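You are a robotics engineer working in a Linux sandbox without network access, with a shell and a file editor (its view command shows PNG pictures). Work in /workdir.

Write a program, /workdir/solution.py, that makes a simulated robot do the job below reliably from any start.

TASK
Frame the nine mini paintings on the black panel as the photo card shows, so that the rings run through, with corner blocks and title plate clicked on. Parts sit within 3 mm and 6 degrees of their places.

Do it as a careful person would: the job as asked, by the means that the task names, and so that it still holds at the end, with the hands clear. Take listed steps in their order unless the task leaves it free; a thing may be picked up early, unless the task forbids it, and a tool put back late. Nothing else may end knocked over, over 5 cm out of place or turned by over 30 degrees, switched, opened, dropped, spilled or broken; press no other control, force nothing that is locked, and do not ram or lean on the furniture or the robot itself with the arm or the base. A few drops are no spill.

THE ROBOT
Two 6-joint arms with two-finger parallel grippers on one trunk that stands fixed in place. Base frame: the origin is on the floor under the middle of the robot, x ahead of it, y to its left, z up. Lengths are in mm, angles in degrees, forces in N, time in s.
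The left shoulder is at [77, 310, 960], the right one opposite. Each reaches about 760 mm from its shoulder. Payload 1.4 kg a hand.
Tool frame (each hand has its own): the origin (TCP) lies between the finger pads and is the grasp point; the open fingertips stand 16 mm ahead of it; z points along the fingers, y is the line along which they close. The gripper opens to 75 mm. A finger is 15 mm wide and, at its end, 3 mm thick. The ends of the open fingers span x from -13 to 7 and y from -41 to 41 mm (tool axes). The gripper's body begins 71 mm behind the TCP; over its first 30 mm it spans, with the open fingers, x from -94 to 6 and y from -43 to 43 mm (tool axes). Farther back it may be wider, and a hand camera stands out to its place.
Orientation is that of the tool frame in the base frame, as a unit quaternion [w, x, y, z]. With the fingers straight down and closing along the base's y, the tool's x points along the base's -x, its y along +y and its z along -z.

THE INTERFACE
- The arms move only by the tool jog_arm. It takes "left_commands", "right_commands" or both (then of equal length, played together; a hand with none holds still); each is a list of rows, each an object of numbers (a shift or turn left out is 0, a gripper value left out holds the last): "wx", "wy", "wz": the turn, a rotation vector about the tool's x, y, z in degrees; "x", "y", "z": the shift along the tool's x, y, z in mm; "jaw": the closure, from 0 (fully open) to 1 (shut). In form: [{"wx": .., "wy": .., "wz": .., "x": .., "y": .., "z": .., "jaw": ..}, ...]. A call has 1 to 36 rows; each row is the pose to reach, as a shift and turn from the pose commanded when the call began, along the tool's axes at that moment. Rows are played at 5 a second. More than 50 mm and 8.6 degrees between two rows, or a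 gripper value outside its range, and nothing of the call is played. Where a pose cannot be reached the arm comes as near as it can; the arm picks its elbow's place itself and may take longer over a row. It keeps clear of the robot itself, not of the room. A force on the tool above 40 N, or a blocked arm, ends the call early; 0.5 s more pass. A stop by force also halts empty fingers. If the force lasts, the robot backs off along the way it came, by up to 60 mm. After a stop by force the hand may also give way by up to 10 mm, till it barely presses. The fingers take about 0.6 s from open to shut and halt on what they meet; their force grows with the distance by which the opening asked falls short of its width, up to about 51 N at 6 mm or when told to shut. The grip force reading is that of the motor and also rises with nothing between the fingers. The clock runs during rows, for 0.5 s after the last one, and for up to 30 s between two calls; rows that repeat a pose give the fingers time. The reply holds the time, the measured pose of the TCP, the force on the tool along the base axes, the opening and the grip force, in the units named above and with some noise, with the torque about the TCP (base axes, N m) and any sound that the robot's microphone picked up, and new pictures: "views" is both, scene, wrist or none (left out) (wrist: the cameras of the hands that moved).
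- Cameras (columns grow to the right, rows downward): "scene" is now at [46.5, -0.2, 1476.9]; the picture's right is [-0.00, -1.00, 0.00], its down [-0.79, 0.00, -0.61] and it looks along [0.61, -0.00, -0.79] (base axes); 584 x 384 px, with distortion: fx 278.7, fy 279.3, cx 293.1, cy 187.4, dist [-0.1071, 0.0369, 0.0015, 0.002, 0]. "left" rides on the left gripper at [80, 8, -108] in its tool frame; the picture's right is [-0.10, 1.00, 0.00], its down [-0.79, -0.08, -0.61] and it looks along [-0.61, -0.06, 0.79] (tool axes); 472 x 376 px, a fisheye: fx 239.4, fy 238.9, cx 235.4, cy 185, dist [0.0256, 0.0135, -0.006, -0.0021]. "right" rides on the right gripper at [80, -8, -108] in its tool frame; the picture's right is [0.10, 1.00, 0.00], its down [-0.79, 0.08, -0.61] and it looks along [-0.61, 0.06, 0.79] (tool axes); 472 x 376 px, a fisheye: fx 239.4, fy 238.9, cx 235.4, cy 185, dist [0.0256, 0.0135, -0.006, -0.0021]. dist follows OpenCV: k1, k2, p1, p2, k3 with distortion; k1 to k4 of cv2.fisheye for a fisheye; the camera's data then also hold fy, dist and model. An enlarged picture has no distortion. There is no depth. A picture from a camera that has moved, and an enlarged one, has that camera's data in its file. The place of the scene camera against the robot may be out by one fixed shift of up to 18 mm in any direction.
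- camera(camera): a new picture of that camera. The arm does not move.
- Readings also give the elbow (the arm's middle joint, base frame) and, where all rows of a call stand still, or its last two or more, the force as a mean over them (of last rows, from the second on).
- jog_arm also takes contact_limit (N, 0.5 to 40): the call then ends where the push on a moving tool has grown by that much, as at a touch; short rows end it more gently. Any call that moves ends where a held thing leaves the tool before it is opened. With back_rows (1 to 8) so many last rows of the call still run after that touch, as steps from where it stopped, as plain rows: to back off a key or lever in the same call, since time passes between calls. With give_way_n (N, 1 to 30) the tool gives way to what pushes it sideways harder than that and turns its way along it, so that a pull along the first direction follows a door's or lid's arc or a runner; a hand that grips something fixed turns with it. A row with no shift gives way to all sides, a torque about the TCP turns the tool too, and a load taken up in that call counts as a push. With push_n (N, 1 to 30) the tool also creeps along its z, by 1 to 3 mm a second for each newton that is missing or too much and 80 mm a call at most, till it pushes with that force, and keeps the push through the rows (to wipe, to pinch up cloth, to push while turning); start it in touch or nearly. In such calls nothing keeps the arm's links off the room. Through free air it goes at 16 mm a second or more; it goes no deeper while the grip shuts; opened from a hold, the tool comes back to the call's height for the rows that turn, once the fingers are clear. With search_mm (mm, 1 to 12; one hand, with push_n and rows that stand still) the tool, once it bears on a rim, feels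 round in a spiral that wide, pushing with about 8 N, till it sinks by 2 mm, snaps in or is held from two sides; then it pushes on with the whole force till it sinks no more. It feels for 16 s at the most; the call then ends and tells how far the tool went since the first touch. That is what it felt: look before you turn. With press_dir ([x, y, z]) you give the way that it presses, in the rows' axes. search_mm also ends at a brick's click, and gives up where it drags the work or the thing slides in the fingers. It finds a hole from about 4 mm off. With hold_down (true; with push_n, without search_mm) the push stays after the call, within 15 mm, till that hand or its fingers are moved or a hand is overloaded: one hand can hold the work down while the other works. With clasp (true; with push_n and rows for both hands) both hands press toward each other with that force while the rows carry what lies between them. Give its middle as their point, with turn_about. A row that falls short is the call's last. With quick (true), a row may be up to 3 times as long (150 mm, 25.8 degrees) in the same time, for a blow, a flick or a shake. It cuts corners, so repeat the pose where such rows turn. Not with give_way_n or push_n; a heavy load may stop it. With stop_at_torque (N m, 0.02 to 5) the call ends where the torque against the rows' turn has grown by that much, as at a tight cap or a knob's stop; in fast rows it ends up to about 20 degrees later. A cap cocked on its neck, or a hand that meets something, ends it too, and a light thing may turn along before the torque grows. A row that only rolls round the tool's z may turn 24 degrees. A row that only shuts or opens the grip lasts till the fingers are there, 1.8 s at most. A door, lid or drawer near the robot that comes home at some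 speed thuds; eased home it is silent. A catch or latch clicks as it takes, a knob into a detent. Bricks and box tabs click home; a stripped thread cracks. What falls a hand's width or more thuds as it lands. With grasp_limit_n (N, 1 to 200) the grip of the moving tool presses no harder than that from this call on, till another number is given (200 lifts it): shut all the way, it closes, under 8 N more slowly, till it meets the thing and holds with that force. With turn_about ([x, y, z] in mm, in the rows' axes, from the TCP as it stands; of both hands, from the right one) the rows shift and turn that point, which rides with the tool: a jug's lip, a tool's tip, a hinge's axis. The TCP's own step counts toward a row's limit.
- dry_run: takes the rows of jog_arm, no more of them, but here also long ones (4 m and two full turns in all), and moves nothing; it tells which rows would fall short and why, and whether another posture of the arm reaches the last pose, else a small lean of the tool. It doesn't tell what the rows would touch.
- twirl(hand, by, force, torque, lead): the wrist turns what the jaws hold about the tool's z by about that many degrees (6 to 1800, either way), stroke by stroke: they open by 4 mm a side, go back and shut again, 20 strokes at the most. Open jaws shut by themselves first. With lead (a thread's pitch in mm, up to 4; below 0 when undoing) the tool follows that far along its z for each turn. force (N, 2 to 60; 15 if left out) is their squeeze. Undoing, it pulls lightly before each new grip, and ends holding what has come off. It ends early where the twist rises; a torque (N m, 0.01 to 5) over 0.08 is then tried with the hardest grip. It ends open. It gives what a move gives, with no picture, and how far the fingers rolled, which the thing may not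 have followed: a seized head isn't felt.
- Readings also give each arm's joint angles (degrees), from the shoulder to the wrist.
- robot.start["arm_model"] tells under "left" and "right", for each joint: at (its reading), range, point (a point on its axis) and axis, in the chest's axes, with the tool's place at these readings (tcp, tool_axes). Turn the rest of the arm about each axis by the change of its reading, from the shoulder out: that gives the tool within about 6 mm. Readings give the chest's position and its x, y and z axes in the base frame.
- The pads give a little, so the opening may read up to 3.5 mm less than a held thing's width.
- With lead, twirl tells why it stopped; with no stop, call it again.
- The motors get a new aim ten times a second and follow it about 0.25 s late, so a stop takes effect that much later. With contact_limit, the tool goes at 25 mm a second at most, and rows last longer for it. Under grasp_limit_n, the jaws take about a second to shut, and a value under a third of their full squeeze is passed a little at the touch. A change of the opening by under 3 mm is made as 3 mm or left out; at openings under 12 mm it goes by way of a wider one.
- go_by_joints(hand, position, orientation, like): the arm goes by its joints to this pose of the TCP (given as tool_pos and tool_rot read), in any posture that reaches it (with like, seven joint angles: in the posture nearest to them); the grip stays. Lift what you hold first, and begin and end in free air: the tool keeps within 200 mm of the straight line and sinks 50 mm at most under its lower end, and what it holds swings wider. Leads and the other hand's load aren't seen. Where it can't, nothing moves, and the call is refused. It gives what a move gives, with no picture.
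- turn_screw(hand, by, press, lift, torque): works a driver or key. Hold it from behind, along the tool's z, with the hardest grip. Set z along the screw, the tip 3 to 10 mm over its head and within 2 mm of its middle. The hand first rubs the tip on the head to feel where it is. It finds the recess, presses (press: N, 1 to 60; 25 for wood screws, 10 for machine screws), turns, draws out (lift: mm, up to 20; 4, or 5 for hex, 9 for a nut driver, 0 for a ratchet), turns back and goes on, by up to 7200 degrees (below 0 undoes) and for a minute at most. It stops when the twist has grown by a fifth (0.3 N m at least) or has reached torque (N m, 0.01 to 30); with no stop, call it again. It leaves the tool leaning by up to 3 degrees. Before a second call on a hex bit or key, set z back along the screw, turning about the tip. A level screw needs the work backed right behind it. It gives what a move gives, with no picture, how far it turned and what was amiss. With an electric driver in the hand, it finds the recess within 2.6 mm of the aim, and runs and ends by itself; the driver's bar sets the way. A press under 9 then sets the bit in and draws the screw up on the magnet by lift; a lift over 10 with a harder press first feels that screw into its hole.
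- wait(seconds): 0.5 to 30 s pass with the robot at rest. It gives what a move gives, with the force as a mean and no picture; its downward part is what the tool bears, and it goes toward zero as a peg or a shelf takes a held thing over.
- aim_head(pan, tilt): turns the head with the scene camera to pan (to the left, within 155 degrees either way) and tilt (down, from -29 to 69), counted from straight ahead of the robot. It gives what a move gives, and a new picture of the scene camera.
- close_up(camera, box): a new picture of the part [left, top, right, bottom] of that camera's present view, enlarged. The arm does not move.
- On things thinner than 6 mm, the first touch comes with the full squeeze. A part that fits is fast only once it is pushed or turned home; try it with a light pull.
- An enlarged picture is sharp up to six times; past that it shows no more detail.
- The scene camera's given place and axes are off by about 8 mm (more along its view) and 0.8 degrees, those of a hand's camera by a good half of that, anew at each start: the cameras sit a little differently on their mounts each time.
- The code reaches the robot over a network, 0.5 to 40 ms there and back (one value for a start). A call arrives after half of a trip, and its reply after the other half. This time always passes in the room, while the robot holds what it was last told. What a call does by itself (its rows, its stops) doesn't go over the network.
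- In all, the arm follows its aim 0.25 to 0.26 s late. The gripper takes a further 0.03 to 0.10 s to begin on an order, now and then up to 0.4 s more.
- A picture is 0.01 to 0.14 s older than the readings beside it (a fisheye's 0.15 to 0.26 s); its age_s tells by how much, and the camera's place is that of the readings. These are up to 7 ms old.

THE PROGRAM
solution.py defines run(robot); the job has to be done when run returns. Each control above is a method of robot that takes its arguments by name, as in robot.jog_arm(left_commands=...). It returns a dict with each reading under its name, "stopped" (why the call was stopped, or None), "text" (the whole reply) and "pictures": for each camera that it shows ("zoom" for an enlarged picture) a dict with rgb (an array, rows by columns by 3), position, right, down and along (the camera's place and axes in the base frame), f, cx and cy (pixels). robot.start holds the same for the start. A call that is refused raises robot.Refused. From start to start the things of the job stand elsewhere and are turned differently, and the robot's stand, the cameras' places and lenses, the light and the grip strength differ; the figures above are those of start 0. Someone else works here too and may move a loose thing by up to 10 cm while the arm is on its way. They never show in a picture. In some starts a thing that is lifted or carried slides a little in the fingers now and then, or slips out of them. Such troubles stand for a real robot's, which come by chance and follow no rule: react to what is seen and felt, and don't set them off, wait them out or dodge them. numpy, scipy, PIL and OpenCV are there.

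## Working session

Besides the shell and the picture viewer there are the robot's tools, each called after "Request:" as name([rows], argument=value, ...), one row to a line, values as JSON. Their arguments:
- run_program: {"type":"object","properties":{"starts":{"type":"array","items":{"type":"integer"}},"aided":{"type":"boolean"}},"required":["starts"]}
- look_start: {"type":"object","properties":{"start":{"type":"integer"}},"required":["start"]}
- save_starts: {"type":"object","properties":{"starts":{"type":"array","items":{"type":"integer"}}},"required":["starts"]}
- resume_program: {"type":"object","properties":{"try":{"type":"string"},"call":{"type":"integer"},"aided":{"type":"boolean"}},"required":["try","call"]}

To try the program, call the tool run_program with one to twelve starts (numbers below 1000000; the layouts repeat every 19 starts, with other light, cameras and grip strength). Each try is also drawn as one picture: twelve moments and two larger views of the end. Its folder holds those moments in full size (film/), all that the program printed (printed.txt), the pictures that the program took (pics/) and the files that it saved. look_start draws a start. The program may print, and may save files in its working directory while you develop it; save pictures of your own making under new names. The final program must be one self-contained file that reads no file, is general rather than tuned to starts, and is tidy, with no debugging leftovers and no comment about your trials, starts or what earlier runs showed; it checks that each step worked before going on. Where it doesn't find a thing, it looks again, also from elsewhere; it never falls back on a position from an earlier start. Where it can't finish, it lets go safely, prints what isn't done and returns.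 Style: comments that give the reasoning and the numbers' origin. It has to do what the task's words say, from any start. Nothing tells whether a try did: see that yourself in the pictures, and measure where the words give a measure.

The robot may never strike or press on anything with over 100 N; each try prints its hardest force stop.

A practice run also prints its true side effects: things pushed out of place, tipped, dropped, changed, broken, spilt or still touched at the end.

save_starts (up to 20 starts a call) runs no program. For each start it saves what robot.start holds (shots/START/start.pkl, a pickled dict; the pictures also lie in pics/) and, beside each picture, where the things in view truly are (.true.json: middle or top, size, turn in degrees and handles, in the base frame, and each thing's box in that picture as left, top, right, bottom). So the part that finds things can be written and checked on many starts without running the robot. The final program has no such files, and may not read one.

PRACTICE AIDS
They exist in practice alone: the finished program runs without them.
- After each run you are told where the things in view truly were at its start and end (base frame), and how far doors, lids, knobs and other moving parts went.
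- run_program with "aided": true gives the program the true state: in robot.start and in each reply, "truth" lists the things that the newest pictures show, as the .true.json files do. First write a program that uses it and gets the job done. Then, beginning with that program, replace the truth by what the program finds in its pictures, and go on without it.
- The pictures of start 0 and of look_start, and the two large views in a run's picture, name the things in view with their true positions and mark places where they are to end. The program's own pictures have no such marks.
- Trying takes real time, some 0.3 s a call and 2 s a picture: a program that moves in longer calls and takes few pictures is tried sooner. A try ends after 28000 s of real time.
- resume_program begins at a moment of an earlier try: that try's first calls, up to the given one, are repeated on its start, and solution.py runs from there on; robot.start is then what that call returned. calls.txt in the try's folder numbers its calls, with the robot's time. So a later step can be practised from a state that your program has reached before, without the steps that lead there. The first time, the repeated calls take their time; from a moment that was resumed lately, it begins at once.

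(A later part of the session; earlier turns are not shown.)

```bash
cd /workdir && cat src/10_geometry.py src/15_models.py
```

```text
import functools
import itertools
import math

import cv2
import numpy as np
from scipy.optimize import linear_sum_assignment, linprog
from scipy.spatial.transform import Rotation

# ----------------------------------------------------------------------------
# Rigid motions. Poses are 4 x 4 matrices, lengths mm, angles degrees.
# ----------------------------------------------------------------------------

X_AXIS, Y_AXIS, Z_AXIS = np.eye(3)


def pose(rotation=None, position=(0, 0, 0)):
    result = np.eye(4)
    if rotation is not None:
        result[:3, :3] = rotation
    result[:3, 3] = position
    return result


def inverse(frame):
    back = frame[:3, :3].T
    return pose(back, -back @ frame[:3, 3])


def rotation(vector):
    return cv2.Rodrigues(np.radians(np.asarray(vector, float)))[0]


def rotation_vector(matrix):
    return np.degrees(Rotation.from_matrix(matrix[:3, :3]).as_rotvec())


def shift(x=0.0, y=0.0, z=0.0):
    return pose(None, (x, y, z))


def turn(x=0.0, y=0.0, z=0.0):
    return pose(rotation((x, y, z)))


def turn_about(vector, pivot):
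    matrix = rotation(vector)
    return pose(matrix, pivot - matrix @ pivot)


def transform(frame, points):
    """Points in a frame's axes as points outside it; a stack of frames gives a stack of results."""
    if frame.ndim > 2:
        return points @ np.swapaxes(frame[..., :3, :3], -1, -2) + frame[..., None, :3, 3]
    return np.asarray(points, float) @ frame[:3, :3].T + frame[:3, 3]


def length(vector):
    return float(np.linalg.norm(vector))


def unit(vectors):
    return vectors / np.maximum(np.linalg.norm(vectors, axis=-1, keepdims=True), 1e-9)


def angle_between(a, b):
    return math.degrees(math.acos(np.clip(unit(a) @ unit(b), -1, 1)))


def turn_onto(a, b):
    """Rotation vector of the shortest turn from direction a to direction b."""
    return unit(np.cross(a, b)) * angle_between(a, b)


def apart(a, b):
    """Distance and angle between two poses."""
    cosine = (np.trace(a[:3, :3].T @ b[:3, :3]) - 1) / 2
    return length(a[:3, 3] - b[:3, 3]), math.degrees(math.acos(np.clip(cosine, -1, 1)))


def blend(a, b, share):
    vector = rotation_vector(a[:3, :3].T @ b[:3, :3])
    return pose(a[:3, :3] @ rotation(share * vector), a[:3, 3] + share * (b[:3, 3] - a[:3, 3]))


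def heading(direction):
    return math.degrees(math.atan2(direction[1], direction[0]))


# ----------------------------------------------------------------------------
# Shapes: unions of convex solids. One model serves to find a thing's edges in
# a picture, to tell what hides what, and to keep the hands clear of things.
# ----------------------------------------------------------------------------

def rectangle(x, y, z, centre=(0, 0)):
    return np.array([[centre[0] + sx * x / 2, centre[1] + sy * y / 2, z]
                     for sx, sy in ((-1, -1), (1, -1), (1, 1), (-1, 1))])


def circle(diameter, z, centre=(0, 0), corners=12):
    angles = np.arange(corners) * 2 * np.pi / corners
    # The polygon is drawn to the circle's area, so that it is not seen smaller.
    radius = diameter / 2 / math.sqrt(np.sinc(2 / corners))
    return np.column_stack([centre[0] + radius * np.cos(angles),
                            centre[1] + radius * np.sin(angles), np.full(corners, z)])


class Solid:
    """A convex solid through a stack of like polygons, grown by `rounding`.

    `weight` and `creases` tell how much its outline and its inner edges count in
    a fit; `seams` names the polygons where it only joins another solid.
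    """

    def __init__(self, rings, rounding=0.0, creases=0.5, weight=1.0, seams=()):
        self.rings, self.seams, self.corners = rings, seams, np.vstack(rings)
        self.rounding, self.creases, self.weight = rounding, creases, weight
        n, top = len(rings[0]), len(rings) - 1
        faces = [list(range(n)), list(range(top * n, top * n + n))]
        faces += [[k * n + i, k * n + (i + 1) % n, (k + 1) * n + (i + 1) % n, (k + 1) * n + i]
                  for k in range(top) for i in range(n)]
        self.middle = self.corners.mean(axis=0)
        self.radius = np.linalg.norm(self.corners - self.middle, axis=1).max() + rounding
        planes, sides = [], {}
        for index, face in enumerate(faces):
            points = self.corners[face]
            normal = unit(np.cross(points, np.roll(points, -1, axis=0)).sum(axis=0))
            if normal @ (points[0] - self.middle) < 0:
                normal = -normal
            planes.append([*normal, (points @ normal).max() + rounding])
            for a, b in zip(face, face[1:] + face[:1]):
                sides.setdefault((min(a, b), max(a, b)), []).append(index)
        self.planes = np.array(planes)
        self.edges = np.array([[*ends, *both] for ends, both in sides.items()
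                               if ends[0] // n != ends[1] // n or ends[0] // n not in seams])

    def distance(self, points):
        """Lower bound of the distance to the solid; below zero inside it."""
        return (points @ self.planes[:, :3].T - self.planes[:, 3]).max(axis=1)

    def crossed(self, eye, points, margin):
        """Which lines of sight from the eye to the points run through the solid."""
        ahead = (points - eye) @ self.planes[:, :3].T
        room = self.planes[:, 3] + margin - self.planes[:, :3] @ eye
        share = room / np.where(np.abs(ahead) < 1e-9, 1e-9, ahead)
        enter = np.where(ahead <= -1e-9, share, 0).max(axis=1)
        leave = np.where(ahead > -1e-9, share, 1).min(axis=1)
        return enter < leave

    def moved(self, frame):
        return Solid([transform(frame, ring) for ring in self.rings],
                     self.rounding, self.creases, self.weight, self.seams)

    def hull(self):
        """Corners of the solid with its rounding."""
        return self.corners + self.rounding * np.sign(self.corners - self.middle)


def block(x, y, bottom, top, centre=(0, 0), rounding=0.0, **style):
    x, y = x - 2 * rounding, y - 2 * rounding
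    return Solid([rectangle(x, y, bottom + rounding, centre), rectangle(x, y, top - rounding, centre)],
                 rounding, **style)


class Shape:
    """`lengthwise` is the weight of the edges along x: lowered, a long thing's ends still count."""

    def __init__(self, *solids, lengthwise=1.0):
        self.solids = solids
        self.corners = np.vstack([s.hull() for s in solids])
        self.middles = np.array([s.middle for s in solids])
        self.radii = np.array([s.radius for s in solids])
        self.ends = np.vstack([s.corners[s.edges[:, :2]] for s in solids])
        self.sides = np.vstack([s.planes[s.edges[:, 2:]] for s in solids])
        self.owners = np.repeat(np.arange(len(solids)), [len(s.edges) for s in solids])
        self.style = np.array([[s.rounding, s.creases, s.weight] for s in solids])[self.owners]
        self.style[np.abs(unit(self.ends[:, 1] - self.ends[:, 0])[:, 0]) > 0.9, 2] *= lengthwise

    def distance(self, points, beyond=30.0):
        """Distance of each point to the shape, cut off at `beyond`."""
        result = np.full(len(points), beyond)
        low, high = points.min(axis=0), points.max(axis=0)
        gaps = np.linalg.norm(self.middles - np.clip(self.middles, low, high), axis=1) - self.radii
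        for index in np.flatnonzero(gaps < beyond):
            result = np.minimum(result, self.solids[index].distance(points))
        return result

    def hides(self, eye, points, margin, owners=None):
        """Which points the shape hides from the eye. No solid hides the points that it owns."""
        result = np.zeros(len(points), bool)
        rays, offsets = unit(points - eye), self.middles - eye
        miss = (offsets ** 2).sum(axis=1) - np.maximum(rays @ offsets.T, 0) ** 2
        near = miss < (self.radii + 2 * abs(margin)) ** 2
        if owners is not None:
            near[np.arange(len(points)), owners] = False
        for index in np.flatnonzero(near.any(axis=0)):
            some = np.flatnonzero(near[:, index])
            result[some] |= self.solids[index].crossed(eye, points[some], margin)
        return result

    def skin(self, spacing):
        """Points along all edges."""
        points = []
        for solid in self.solids:
            for a, b in solid.hull()[solid.edges[:, :2]]:
                points.append(np.linspace(a, b, math.ceil(length(b - a) / spacing) + 1))
        return np.unique(np.vstack(points).round(3), axis=0)

    def edges_seen(self, eye, spacing):
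        """Points on the edges that face the eye, `spacing` radians apart.

        Gives the points, the edges' directions, their weights, whether they
        belong to a solid's outline, and the direction out of that solid.
        """
        middles = self.ends.mean(axis=1)
        sight = unit(eye - middles)
        facing = np.einsum('ijk,ik->ij', self.sides[:, :, :3], sight)
        outline = (facing > 0).sum(axis=1) == 1
        # A crease is only told from the outline while both of its faces are some
        # way from edge-on, and only shows where they meet at a good angle.
        bend = (self.sides[:, 0, :3] * self.sides[:, 1, :3]).sum(axis=1)
        crease = (facing > 0.12).all(axis=1) & (bend < 0.9) & (self.style[:, 1] > 0)
        keep = np.flatnonzero((outline | crease) & (self.style[:, 2] > 0))
        spans = self.ends[keep, 1] - self.ends[keep, 0]
        seen = (np.linalg.norm(np.cross(spans, sight[keep]), axis=1)
                / np.linalg.norm(eye - middles[keep], axis=1))
        counts = np.clip(np.round(seen / spacing), seen > spacing / 5, 80).astype(int)
        which = np.repeat(np.arange(len(keep)), counts)
        shares = (np.arange(len(which)) - np.repeat(np.cumsum(counts) - counts, counts) + 0.5) / counts[which]
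        edge = keep[which]
        points = self.ends[edge, 0] + shares[:, None] * spans[which]
        along = unit(spans[which])
        between = unit(self.sides[edge, :, :3].sum(axis=1))
        across = unit(np.cross(along, eye - points))
        across *= np.sign((across * between).sum(axis=1, keepdims=True) + 1e-9)
        rim = outline[edge]
        points += self.style[edge, :1] * np.where(rim[:, None], across, between)
        weights = self.style[edge, 2] * np.where(rim, 1, self.style[edge, 1])
        free = np.ones(len(points), bool)
        if len(self.solids) > 1:
            free = ~self.hides(eye, points + 0.3 * across + 0.6 * unit(eye - points), 0.0, self.owners[edge])
        return points[free], along[free], weights[free], rim[free], across[free]


# ----------------------------------------------------------------------------
# The kit's dimensions, measured on close-ups. A part's origin is the middle of
# its underside; the panel's is on its face under the middle pad, with x to the
# right and y to the top of the picture as the card shows it.
# ----------------------------------------------------------------------------

PANEL_THICKNESS = 11.6
BOARD_THICKNESS = 9.0
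PITCH = 64.0            # between the pads
PLINTH_TOP = 7.5        # a painting rests here
BOSS_TOP = 16.4
FRAME_LINE = 111.0      # from the middle to the rails and corner blocks
RAIL_PEGS = 60.0
PEG_TOP = 11.6
PLATE_LINE = -145.0
PLATE_PEGS = 25.0
PLATE_PEG_TOP = 7.0
CELLS = [(column, row) for row in (1, 0, -1) for column in (-1, 0, 1)]


def peg(centre, diameter, top):
    return Solid([circle(diameter, 0, centre), circle(diameter, top - 1.2, centre),
                  circle(diameter - 2.4, top, centre)], creases=0)


def panel_shape():
    solids = [block(256, 288, -PANEL_THICKNESS, 0, (0, -16), rounding=0.8)]
    for cell in CELLS:
        centre = np.array(cell) * PITCH
        solids.append(block(41.4, 41.4, 0, PLINTH_TOP, centre))
        solids.append(Solid([rectangle(32.8, 32.8, PLINTH_TOP, centre), rectangle(32.8, 32.8, 14, centre),
                             rectangle(29, 29, BOSS_TOP, centre)], creases=0.3))
    for a, b in itertools.product((-1, 1), repeat=2):
        for x, y in ((FRAME_LINE, FRAME_LINE), (RAIL_PEGS, FRAME_LINE), (FRAME_LINE, RAIL_PEGS)):
            solids.append(peg((a * x, b * y), 7.5, PEG_TOP))
    solids += [peg((a * PLATE_PEGS, PLATE_LINE), 5.5, PLATE_PEG_TOP) for a in (-1, 1)]
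    return Shape(*solids)


PANEL = panel_shape()
BOARD = Shape(block(260, 300, 0, BOARD_THICKNESS))


class Kind:
    """A kind of part.

    `alike` is the turn about its upright axis after which its shape is the same,
    `same` the one after which it also fits its seat again; `lyings` are the other
    ways in which it can lie on a table.
    """

    def __init__(self, name, shape, seats, alike, same, lyings=()):
        self.name, self.shape, self.seats, self.alike, self.same = name, shape, seats, alike, same
        self.size = np.ptp(shape.corners, axis=0)
        self.middle = np.array([0, 0, self.size[2] / 2])
        self.skin = shape.skin(4.0)
        self.lyings = lyings


PAINTING = Kind('painting', Shape(block(50, 50, 0, 16, rounding=1.5, creases=0.4)),
                [shift(PITCH * column, PITCH * row, PLINTH_TOP) for column, row in CELLS], 90, 360)
RAIL = Kind('rail', Shape(block(195, 20, 0, 26, rounding=0.8), lengthwise=0.3),
            [turn(z=90 * k) @ shift(y=FRAME_LINE) for k in range(4)], 180, 180, [turn(x=90)])
# On its side a corner block rests on the edges of its cap and of its stem, 8 degrees off level.
CORNER = Kind('corner block', Shape(block(26, 26, 0, 27, seams=(1,)),
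                                    block(34, 34, 26.5, 35, rounding=2.0, creases=0.2)),
              [turn(z=90 * k) @ shift(FRAME_LINE, FRAME_LINE) for k in range(4)], 90, 90,
              [turn(x=82), turn(x=180)])
PLATE = Kind('title plate', Shape(block(80, 22, 0, 9.5), lengthwise=0.6), [shift(y=PLATE_LINE)], 180, 360)
KINDS = (PAINTING, PLATE, CORNER, RAIL)


class Part:
    """One part: where it is, which picture of the card it bears, and which seat it sits on."""

    def __init__(self, kind, frame, cell=None):
        self.kind, self.shape, self.pose, self.cell = kind, kind.shape, frame, cell
        self.seat = None

    def middle(self):
        return transform(self.pose, self.kind.middle)

    def __str__(self):
        return self.kind.name if self.cell is None else f'{self.kind.name} {self.cell + 1}'


# ----------------------------------------------------------------------------
# The gripper in its tool frame, from its data sheet and from pictures of it.
# ----------------------------------------------------------------------------

FULL_OPENING = 75.0
FINGER_TIP = 16.0
FINGER_FRONT = 5.5      # the fingers' straight edge, which faces the camera
# Sections of a finger: z, its back edge in x, its thickness.
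FINGER = [(-66, -100, 34), (-44, -54, 21), (-28, -37, 14.1), (-12.2, -28, 7.5), (FINGER_TIP, -7.5, 2.9)]


def slab(x0, x1, y0, y1, z):
    return rectangle(x1 - x0, abs(y1 - y0), z, ((x0 + x1) / 2, (y0 + y1) / 2))


def finger_solids(opening):
    solids = []
    for side in (-1, 1):
        rings = [slab(back, FINGER_FRONT, side * opening / 2, side * (opening / 2 + thick), z)
                 for z, back, thick in FINGER]
        solids += [Solid(rings[0:2], weight=0), Solid(rings[1:3], weight=0),
                   Solid(rings[2:4], creases=0, seams=(0, 1)), Solid(rings[3:5], creases=0, seams=(0,))]
    return solids


def gripper_shape(opening):
    """The fingers and the carriage behind them: what a hand's camera sees of it."""
    return Shape(*finger_solids(opening), block(114, max(opening + 76, 100), -104, -66, (-45, 0), weight=0))


def gripper_points(opening):
    """Points on the gripper, its camera and the wrist, dense at the fingertips."""
    heights, backs, thicks = np.array(FINGER).T
    points = []
    for z in (16, 12, 8, 3, -3, -10, -18, -28, -40, -53, -66):
        back, thick = np.interp(z, heights, backs), np.interp(z, heights, thicks) + 1
        for x in np.linspace(back, FINGER_FRONT + 1, 4 if z > 0 else 6):
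            points += [(x, side * (opening / 2 + y), z) for side in (-1, 1) for y in (0, thick)]
    half = max(opening / 2 + 38, 50)
    points += itertools.product(np.linspace(-102, 10, 6), np.linspace(-half, half, 7), (-68, -100))
    for z, radius in ((-135, 32), (-170, 34), (-205, 45), (-245, 45)):
        points += list(circle(2 * radius, z, (-44.5, 0), 8))
    # The camera is a 28 mm cube behind its lens, leaning by 38 degrees, on a stalk.
    cube = np.array(list(itertools.product((-14, 0, 14), (-22, 0, 22), (-14, 14))))
    points += list(transform(shift(90, 0, -122) @ turn(y=-38), cube))
    points += [(x, 0, -122) for x in (10, 35, 60)]
    return np.array(points, float)
```

```bash
cd /workdir && cat src/20_vision.py src/30_arm.py
```

```text
# ----------------------------------------------------------------------------
# Pictures, and fitting a shape's edges to them.
# ----------------------------------------------------------------------------

def given_pose(picture):
    """The camera pose that comes with a picture."""
    u, _, vt = np.linalg.svd(np.array([picture['right'], picture['down'], picture['along']]).T)
    return pose(u @ vt, picture['position'])


def sample(image, pixels):
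    flat = pixels.reshape(-1, 2).astype(np.float32)
    rows = -(-len(flat) // 1024)
    padded = np.zeros((rows * 1024, 2), np.float32)
    padded[:len(flat)] = flat
    values = cv2.remap(image, padded.reshape(rows, 1024, 2), None, cv2.INTER_LINEAR,
                       borderMode=cv2.BORDER_REPLICATE)
    return values.reshape(rows * 1024, -1)[:len(flat)].reshape(*pixels.shape[:-1], -1)


class View:
    """A picture, its lens, the camera's pose, and the robot's own parts in it."""

    def __init__(self, picture, camera, screens=()):
        self.image = picture['rgb'].astype(np.float32)
        self.height, self.width = self.image.shape[:2]
        self.f = picture['f']
        self.focal = np.array([picture['f'], picture.get('fy', picture['f'])])
        self.centre = np.array([picture['cx'], picture['cy']]) + PIXEL_ORIGIN
        self.lens, self.dist = picture.get('model'), picture.get('dist')
        self.camera = camera
        self.screens = list(screens)  # (shape, pose in the camera's frame, margin)
        self.slopes = {}

    def project(self, points):
        local = transform(inverse(self.camera), points)
        flat = local[..., :2] / np.maximum(local[..., 2:], 1e-3)
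        square = np.minimum((flat ** 2).sum(axis=-1, keepdims=True), 1e6)
        if self.lens == 'fisheye':
            radius = np.sqrt(square) + 1e-9
            angle = np.minimum(np.arctan(radius), 1.35)
            flat = flat / radius * angle * np.polyval([*self.dist[3::-1], 1], angle ** 2)
        elif self.lens:
            flat = flat * (1 + self.dist[0] * square + self.dist[1] * square ** 2)
        return flat * self.focal + self.centre

    def rays(self, pixels):
        """Lines of sight through pixels of a picture without distortion."""
        flat = (np.asarray(pixels, float) - self.centre) / self.focal
        return np.concatenate([flat, np.ones_like(flat[..., :1])], axis=-1) @ self.camera[:3, :3].T

    def on_level(self, pixels, z):
        rays, eye = self.rays(pixels), self.camera[:3, 3]
        return eye + rays * (z - eye[2]) / np.minimum(rays[..., 2:], -1e-3)

    def inside(self, pixels, border=3):
        result = ((pixels >= border) & (pixels <= (self.width - 1 - border, self.height - 1 - border))).all(axis=-1)
        if self.lens == 'fisheye':  # its corners are dark beyond about one radian
            result &= np.linalg.norm((pixels - self.centre) / self.focal, axis=-1) < 1.0
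        return result

    def hidden(self, points, others=()):
        """Which points lie behind the robot's parts or the (shape, pose) pairs in `others`."""
        eye = self.camera[:3, 3]
        screens = [(s, self.camera @ p, m) for s, p, m in self.screens] + [(s, p, 0.0) for s, p in others]
        result = np.zeros(len(points), bool)
        if len(points):
            # Stopping short keeps a point from being hidden by what it rests on.
            short = points + 1.5 * unit(eye - points)
            for shape, frame, margin in screens:
                back = inverse(frame)
                result |= shape.hides(transform(back, eye), transform(back, short), margin)
        return result

    def outline(self, shape, frame):
        """The pixels that a shape covers."""
        mask = np.zeros((self.height, self.width), np.uint8)
        for solid in shape.solids:
            corners = np.clip(self.project(transform(frame, solid.hull())), -3000, 3000)
            cv2.fillConvexPoly(mask, cv2.convexHull(np.round(corners * 8).astype(np.int32)), 1, shift=3)
        return mask > 0

    def flat(self, frame, width, height, step):
        """The colours of a rectangle about a frame's origin, with its y upward."""
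        x, y = (np.arange(step / 2 - side / 2, side / 2, step) for side in (width, height))
        points = transform(frame, np.dstack([*np.meshgrid(x, -y), np.zeros((len(y), len(x)))]))
        pixels = self.project(points)
        blur = max(0.4 * length(pixels[0, 1] - pixels[0, 0]), 0.3)
        return sample(cv2.GaussianBlur(self.image, (0, 0), blur), pixels)

    def slope(self, blur):
        """Colour gradients, scaled so that a step of one grey level gives one."""
        if blur not in self.slopes:
            smooth = cv2.GaussianBlur(self.image, (0, 0), blur)
            scale = math.sqrt(2 * np.pi * (blur ** 2 + 1)) / 8
            self.slopes[blur] = [cv2.Sobel(smooth, -1, dx, 1 - dx, scale=scale) for dx in (1, 0)]
        return self.slopes[blur]


PIXEL_ORIGIN = 0.0


class Edges:
    """The points on a shape's edges that one view should show."""

    def __init__(self, view, shape, frame, others, spacing=6.0, border=3):
        eye = transform(inverse(frame), view.camera[:3, 3])
        points, along, weights, rim, out = shape.edges_seen(eye, spacing / view.f)
        world = transform(frame, points)
        keep = view.inside(view.project(world), border)
        keep &= (world - view.camera[:3, 3]) @ view.camera[:3, 2] > 10
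        keep[keep] = ~view.hidden(world[keep], others)
        self.view, self.points, self.weights, self.rim = view, world[keep], weights[keep], rim[keep]
        self.pixels = view.project(self.points)
        self.tangents = unit(view.project(self.points + 0.1 * along[keep] @ frame[:3, :3].T) - self.pixels)
        self.normals = self.tangents[:, ::-1] * (1, -1)
        outward = view.project(self.points + 0.1 * out[keep] @ frame[:3, :3].T) - self.pixels
        self.normals *= np.sign((self.normals * outward).sum(axis=1, keepdims=True) + 1e-12)

    def steps(self, reach):
        """Colour steps across the edges: their offsets in pixels and their clearness, 0 to 1."""
        offsets = np.arange(-reach - 2, reach + 3)
        line = self.pixels[:, None] + offsets[None, :, None] * self.normals[:, None]
        strips = np.stack([line + k * self.tangents[:, None] for k in (-2, -1, 0, 1, 2)])
        colours = sample(self.view.image, strips).mean(axis=0)
        change = np.linalg.norm(colours[:, 2:] - colours[:, :-2], axis=2)
        before, here, after = change[:, :-2], change[:, 1:-1], change[:, 2:]
        peak = (here > before) & (here >= after) & self.view.inside(line[:, 2:-2], 1)
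        fine = 0.5 * (before - after) / np.minimum(before - 2 * here + after, -1e-6)
        # The grain gives steps of about 6 levels. Sharpening puts a weak echo two
        # pixels beside each strong step; it is no edge.
        echo = here < 0.4 * cv2.dilate(here, np.ones((1, 7), np.uint8))
        clear = here ** 2 / (here ** 2 + 14.0 ** 2)
        return offsets[2:-2] + np.clip(fine, -0.5, 0.5), np.where(peak & ~echo, clear, 0)

    def jacobian(self, pivot):
        """Pixels across each edge for a shift (mm) and a turn about the pivot (degrees)."""
        by_shift = np.column_stack([((self.view.project(self.points + 0.05 * axis) - self.pixels)
                                     * self.normals).sum(axis=1) / 0.05 for axis in np.eye(3)])
        return np.hstack([by_shift, np.radians(np.cross(self.points - pivot, by_shift))])


class Fit:
    """A fitted pose, the share of its edges that was found, and how sure it is."""

    def __init__(self, frame, support=0.0, count=0, covariance=None):
        self.pose, self.support, self.count = frame, support, count
        self.covariance = np.eye(6) * 1e4 if covariance is None else covariance


def refine(shape, frame, views, spread, others=(), reaches=(10, 5, 3, 3), pivot=None, prior=None):
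    """Moves a shape until its edges lie on the pictures' edges.

    `spread` holds how far the prior pose may be off: three shifts and three
    turns about the pivot, along the base axes.
    """
    prior = frame if prior is None else prior
    anchor = transform(inverse(prior), prior[:3, 3] if pivot is None else pivot)
    stiffness = np.diag(1 / np.asarray(spread, float) ** 2)
    result = Fit(frame)
    for reach in reaches:
        seen = [e for e in (Edges(v, shape, frame, others) for v in views) if len(e.points)]
        if sum(len(e.points) for e in seen) < 8:
            return Fit(frame)
        centre = transform(frame, anchor)
        jacobian = np.vstack([e.jacobian(centre) for e in seen])
        weights = np.concatenate([e.weights for e in seen])
        offsets, clear = (np.vstack(part) for part in zip(*(e.steps(reach) for e in seen)))
        drift = np.r_[centre - transform(prior, anchor), rotation_vector(frame[:3, :3] @ prior[:3, :3].T)]
        step, rows = np.zeros(6), np.arange(len(weights))
        for width in np.geomspace(reach / 1.5, max(0.8, reach / 5), 7):
            misses = offsets - (jacobian @ step)[:, None]
            votes = clear * np.exp(-0.5 * (misses / width) ** 2)
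            best = votes.argmax(axis=1)
            # Neighbouring points err together, so each counts as 1.5 px of error.
            trust = weights * votes[rows, best] / max(1.5, width) ** 2
            normal = jacobian.T @ (jacobian * trust[:, None]) + stiffness
            step += np.linalg.solve(normal, jacobian.T @ (trust * misses[rows, best]) - stiffness @ (drift + step))
        frame = shift(*step[:3]) @ turn_about(step[3:], centre) @ frame
        found = (clear * np.exp(-0.5 * ((offsets - (jacobian @ step)[:, None]) / 1.2) ** 2)).max(axis=1)
        result = Fit(frame, float(weights @ found / weights.sum()), len(weights), np.linalg.inv(normal))
    return result


def edge_scores(view, pixels, normals, weights, blur):
    """Mean clearness of the edges across the normals, for each row of pixels."""
    across, down = (sample(s, pixels) for s in view.slope(blur))
    nx, ny = normals[..., :1], normals[..., 1:]
    right = ((across * nx + down * ny) ** 2).sum(axis=-1)
    wrong = ((across * ny - down * nx) ** 2).sum(axis=-1)
    clear = right / (right + 3 * wrong + 25.0 ** 2) * view.inside(pixels, 1)
    return clear @ weights / weights.sum()


def slide_guesses(shape, frame, view, others, angle, count=3, rolls=(0,), scales=(1,)):
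    """Poses that lay the shape on edges when it is slid over the picture by up to `angle`."""
    edges = Edges(view, shape, frame, others, spacing=9.0, border=0)
    if len(edges.points) < 8:
        return [frame]
    some = slice(None, None, 1 + len(edges.points) // 160)
    points, normals, weights = edges.points[some], edges.normals[some], edges.weights[some]
    eye, middle = view.camera[:3, 3], points.mean(axis=0)
    ray = unit(middle - eye)
    first = unit(np.cross(ray, view.camera[:3, 1]))
    second = np.cross(ray, first)
    stride = max(angle / 10, math.degrees(2.5 / view.f))
    blur = round(min(5.0, max(1.5, 0.6 * math.radians(stride) * view.f)))
    ticks = np.arange(-math.ceil(angle / stride), math.ceil(angle / stride) + 1) * stride
    grid = np.array([(a, b) for a in ticks for b in ticks if math.hypot(a, b) <= angle + stride / 2])
    swings = Rotation.from_rotvec(np.radians(grid @ [first, second])).as_matrix()
    found = []
    for roll, scale in itertools.product(rolls, scales):
        change = shift(*(middle - eye) * (scale - 1)) @ turn_about(ray * roll, eye)
        moved = np.einsum('nij,pj->npi', swings, transform(change, points) - eye) + eye
        scores = edge_scores(view, view.project(moved), normals, weights, blur)
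        found += [(scores[i], grid[i], pose(swings[i], eye - swings[i] @ eye) @ change)
                  for i in np.argsort(-scores)[:25]]
    chosen = []
    for _, place, change in sorted(found, key=lambda item: -item[0]):
        if len(chosen) < count and all(length(place - other) > 1.5 * stride for other, _ in chosen):
            chosen.append((place, change))
    return [change @ frame for _, change in chosen]


# ----------------------------------------------------------------------------
# One arm: its kinematics, where it truly is, and its moves.
# ----------------------------------------------------------------------------

# Link lengths, from robot.start['arm_model'].
SHOULDER_OFFSET, UPPER_ARM, FOREARM, ELBOW_ZERO = 20.0, 264.0, 252.2, 13.8
WRIST_LINK, WRIST_TO_TCP = 74.0, np.array([44.6, 0.0, 166.0])


class Posture:
    """The joint angles that give a tool pose (or many), and how far they are from their limits."""

    def __init__(self, base, tool):
        self.base, self.tool = base, tool
        self.wrist = tool[..., :3, 3] - tool[..., :3, :3] @ WRIST_TO_TCP
        x, y, z = np.moveaxis(self.wrist - base, -1, 0)
        azimuth = np.arctan2(y, x)
        cos, sin = np.cos(azimuth)[..., None], np.sin(azimuth)[..., None]
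        # The tool's three axes: their parts outward in the arm's plane, beside it and upward.
        out = cos * tool[..., 0, :3] + sin * tool[..., 1, :3]
        side, up = cos * tool[..., 1, :3] - sin * tool[..., 0, :3], tool[..., 2, :3]
        pitch = np.arctan2(out[..., 2], up[..., 2]) % (2 * np.pi)
        hinge = np.cos(pitch)[..., None] * out - np.sin(pitch)[..., None] * up
        self.radius = np.hypot(x, y) - SHOULDER_OFFSET - WRIST_LINK * np.sin(pitch)
        self.height = z - WRIST_LINK * np.cos(pitch)
        stretch = np.hypot(self.radius, self.height)
        bend = np.arccos(np.clip((stretch ** 2 - UPPER_ARM ** 2 - FOREARM ** 2) / (2 * UPPER_ARM * FOREARM), -1, 1))
        self.lift = (np.arctan2(self.radius, self.height)
                     - np.arctan2(FOREARM * np.sin(bend), UPPER_ARM + FOREARM * np.cos(bend)))
        self.azimuth, self.pitch, self.yaw, self.roll = np.degrees(
            [azimuth, pitch, np.arcsin(np.clip(side[..., 2], -1, 1)), np.arctan2(-hinge[..., 1], hinge[..., 0])])
        flex = self.pitch - np.degrees(self.lift + bend) - ELBOW_ZERO
        # One number for the room left: degrees at a joint, or 2 mm of reach.
        self.room = np.min([(UPPER_ARM + FOREARM - stretch) / 2, (self.radius - 110) / 2, 88 - abs(flex),
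                            88 - abs(self.yaw), 118 - abs(self.roll), 100 - abs(self.azimuth)], axis=0)

    def knuckle(self):
        """Where the forearm ends."""
        return self.base + rotation((0, 0, self.azimuth)) @ (SHOULDER_OFFSET + self.radius, 0, self.height)

    def error_map(self):
        """How the tool's true pose (shift, turn) depends on the arm's error terms.

        The terms are: six joint zeros; sag of the shoulder, elbow and two wrist
        joints in proportion to their levers; the base's place; a local rest.
        """
        out, side, _ = rotation((0, 0, self.azimuth)).T
        pitch = math.radians(self.pitch)
        shoulder = self.base + SHOULDER_OFFSET * out
        elbow = shoulder + UPPER_ARM * (math.sin(self.lift) * out + math.cos(self.lift) * Z_AXIS)
        axes = np.array([Z_AXIS, side, side, side, math.cos(pitch) * out - math.sin(pitch) * Z_AXIS, self.tool[:3, 2]])
        pivots = np.array([self.base, shoulder, elbow, self.knuckle(), self.wrist, self.wrist])
        joints = np.vstack([np.radians(np.cross(axes, self.tool[:3, 3] - pivots)).T, axes.T])
        levers = [self.radius / 400 - 1, (pivots[3] - elbow) @ out / 250 - 1,
                  math.sin(pitch), math.sin(math.radians(self.yaw))]
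        return np.hstack([joints, joints[:, 1:5] * levers, np.eye(6)[:, :3], np.eye(6)])


def tool_between(base, first, last, share):
    """A tool pose on the way between two postures, with each wrist joint turning evenly."""
    def mix(a, b):
        return a + share * (b - a)
    knuckle = mix(first.knuckle(), last.knuckle())
    link = rotation((0, 0, heading(knuckle - base))) @ rotation((0, mix(first.pitch, last.pitch), 0))
    axes = link @ rotation((-mix(first.yaw, last.yaw), 0, 0)) @ rotation((0, 0, mix(first.roll, last.roll)))
    position = knuckle + WRIST_LINK * link[:, 2] + axes @ WRIST_TO_TCP
    position[2] = max(position[2], mix(first.tool[2, 3], last.tool[2, 3]))
    return pose(axes, position)


def nudged(frame, twist):
    return pose(rotation(twist[3:]) @ frame[:3, :3], frame[:3, 3] + twist[:3])


def twist_between(start, end):
    return np.r_[end[:3, 3] - start[:3, 3], rotation_vector(end[:3, :3] @ start[:3, :3].T)]


class Arm:
    """Poses given to an arm are true ones; it allows for its own errors."""

    # Spread of the error terms: the readings are said to be some mm and 2 to 6 degrees off.
    LOCAL_SPREAD = np.array([1.5, 1.5, 1.5, 0.4, 0.4, 0.4])
    ERROR_SPREAD = np.r_[1, 1, 1, 2.5, 2.5, 2.5, 0.6, 0.6, 1, 1, 12, 12, 8, LOCAL_SPREAD]

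    def __init__(self, robot, name):
        self.robot, self.name = robot, name
        start = robot.start
        points = start['arm_model'][name]['point']
        self.base = np.array([points[0][0], points[0][1], points[1][2]]) + start['chest position']
        self.errors = np.zeros(len(self.ERROR_SPREAD))
        self.doubt = np.diag(self.ERROR_SPREAD ** 2)
        self.take(start)
        self.command = self.reading.copy()
        picture = start['pictures'][name]
        self.mount = inverse(self.reading) @ given_pose(picture)
        self.lens = View(picture, np.eye(4))
        self.load = self.hold = None  # the part in the fingers, and its pose in the tool frame

    def take(self, reply):
        w, x, y, z = reply[self.name + '_tool_rot']
        self.reading = pose(Rotation.from_quat([x, y, z, w]).as_matrix(), reply[self.name + '_tool_pos'])
        self.opening = reply[self.name + '_grip_width']
        self.force = np.array(reply[self.name + '_wrist_force'])
        self.reply = reply

    # Where the tool truly is.

    def error_at(self, reading):
        return Posture(self.base, reading).error_map() @ self.errors

    def tool(self):
        return nudged(self.reading, self.error_at(self.reading))

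    def as_read(self, tool):
        reading = tool
        for _ in range(3):
            reading = nudged(tool, -self.error_at(reading))
        return reading

    def learn(self, tool, covariance):
        """Kalman update of the error terms with a seen tool pose."""
        slopes = Posture(self.base, self.reading).error_map()
        gain = self.doubt @ slopes.T @ np.linalg.inv(slopes @ self.doubt @ slopes.T + covariance)
        self.errors += gain @ (twist_between(self.reading, tool) - slopes @ self.errors)
        self.doubt -= gain @ slopes @ self.doubt

    def forget(self, distance, angle):
        """Play in the joints makes the local rest fade with every move."""
        keep = np.ones(len(self.errors))
        keep[-6:] = 0.9 * math.exp(-distance / 120 - angle / 40)
        self.errors *= keep
        self.doubt *= np.outer(keep, keep)
        self.doubt[-6:, -6:] += np.diag((1 - keep[-6:] ** 2) * self.LOCAL_SPREAD ** 2)

    def room(self, tool):
        return Posture(self.base, nudged(tool, -self.error_at(tool))).room

    # Moves.

    def jog(self, commands, opening=None, **options):
        """Plays commanded poses, one a row. Tells whether they ran to their end."""
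        before = self.reading
        for first in range(0, len(commands), 36):
            rows = []
            for command in commands[first:first + 36]:
                step = inverse(self.command) @ command
                rows.append(dict(zip(('x', 'y', 'z', 'wx', 'wy', 'wz'),
                                     map(float, [*step[:3, 3], *rotation_vector(step)]))))
                if opening is not None:
                    rows[-1]['jaw'] = float(np.clip(1 - opening / FULL_OPENING, 0, 1))
            self.take(self.robot.jog_arm(**{self.name + '_commands': rows}, **options))
            self.command = command
            if self.reply['stopped'] or 'push_n' in options:
                self.command = self.reading.copy()
                break
        self.forget(*apart(before, self.reading))
        return not self.reply['stopped']

    @staticmethod
    def paced(way, step):
        """Poses along way(share) in rows of `step` mm or 7.5 degrees, easing in and out."""
        shares = np.linspace(0, 1, 21)
        poses = [way(share) for share in shares]
        rows = np.cumsum([0] + [max(d / step, a / 7.5, 1e-6) for d, a in map(apart, poses, poses[1:])])
        count = math.ceil(rows[-1] + (rows[-1] > 1.5))
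        marks = np.clip((np.arange(1, count + 1) - 0.5) / (count - 1), 0, 1) if count > 2 \
            else np.arange(1, count + 1) / count
        return [way(np.interp(mark * rows[-1], rows, shares)) for mark in marks]

    def line(self, start, end, step):
        return self.paced(lambda share: blend(start, end, share), step)

    def swing(self, start, end, step=40):
        first, last = Posture(self.base, start), Posture(self.base, end)
        return self.paced(lambda share: tool_between(self.base, first, last, share), step)

    def move(self, tool, step=25, opening=None, **options):
        """A straight move. It is taken from where the tool is, not from where it was sent."""
        end = self.as_read(tool)
        self.command = self.reading.copy()
        return self.jog(self.line(self.command, end, step), opening, **options)

    def grip(self, opening, rows=1, **options):
        return self.jog([self.command] * rows, opening, **options)

    # Its camera.

    def screens(self, load=False, margin=1.5):
        back = inverse(self.mount)
        result = [(gripper_shape(self.opening), back, margin)]
        if load and self.load:
            result.append((self.load.shape, back @ self.hold, margin))
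        return result

    def close_up(self, points, border=12):
        """An enlarged picture that holds these points of the tool frame, as far as the camera sees them."""
        pixels = self.lens.project(transform(inverse(self.mount), points))
        box = box_around(pixels, border, self.lens, least=80)
        return self.robot.close_up(camera=self.name, box=box)['pictures']['zoom']

    def view(self, picture, load=False):
        return View(picture, self.tool() @ self.mount, self.screens(load))


def box_around(pixels, border, view, least):
    size = np.array([view.width, view.height])
    low, high = np.clip(pixels.min(axis=0) - border, 0, size), np.clip(pixels.max(axis=0) + border, 0, size)
    half = np.maximum(high - low, least) / 2
    middle = np.clip((low + high) / 2, half, size - half)
    return [int(value) for value in (*(middle - half), *(middle + half))]
```

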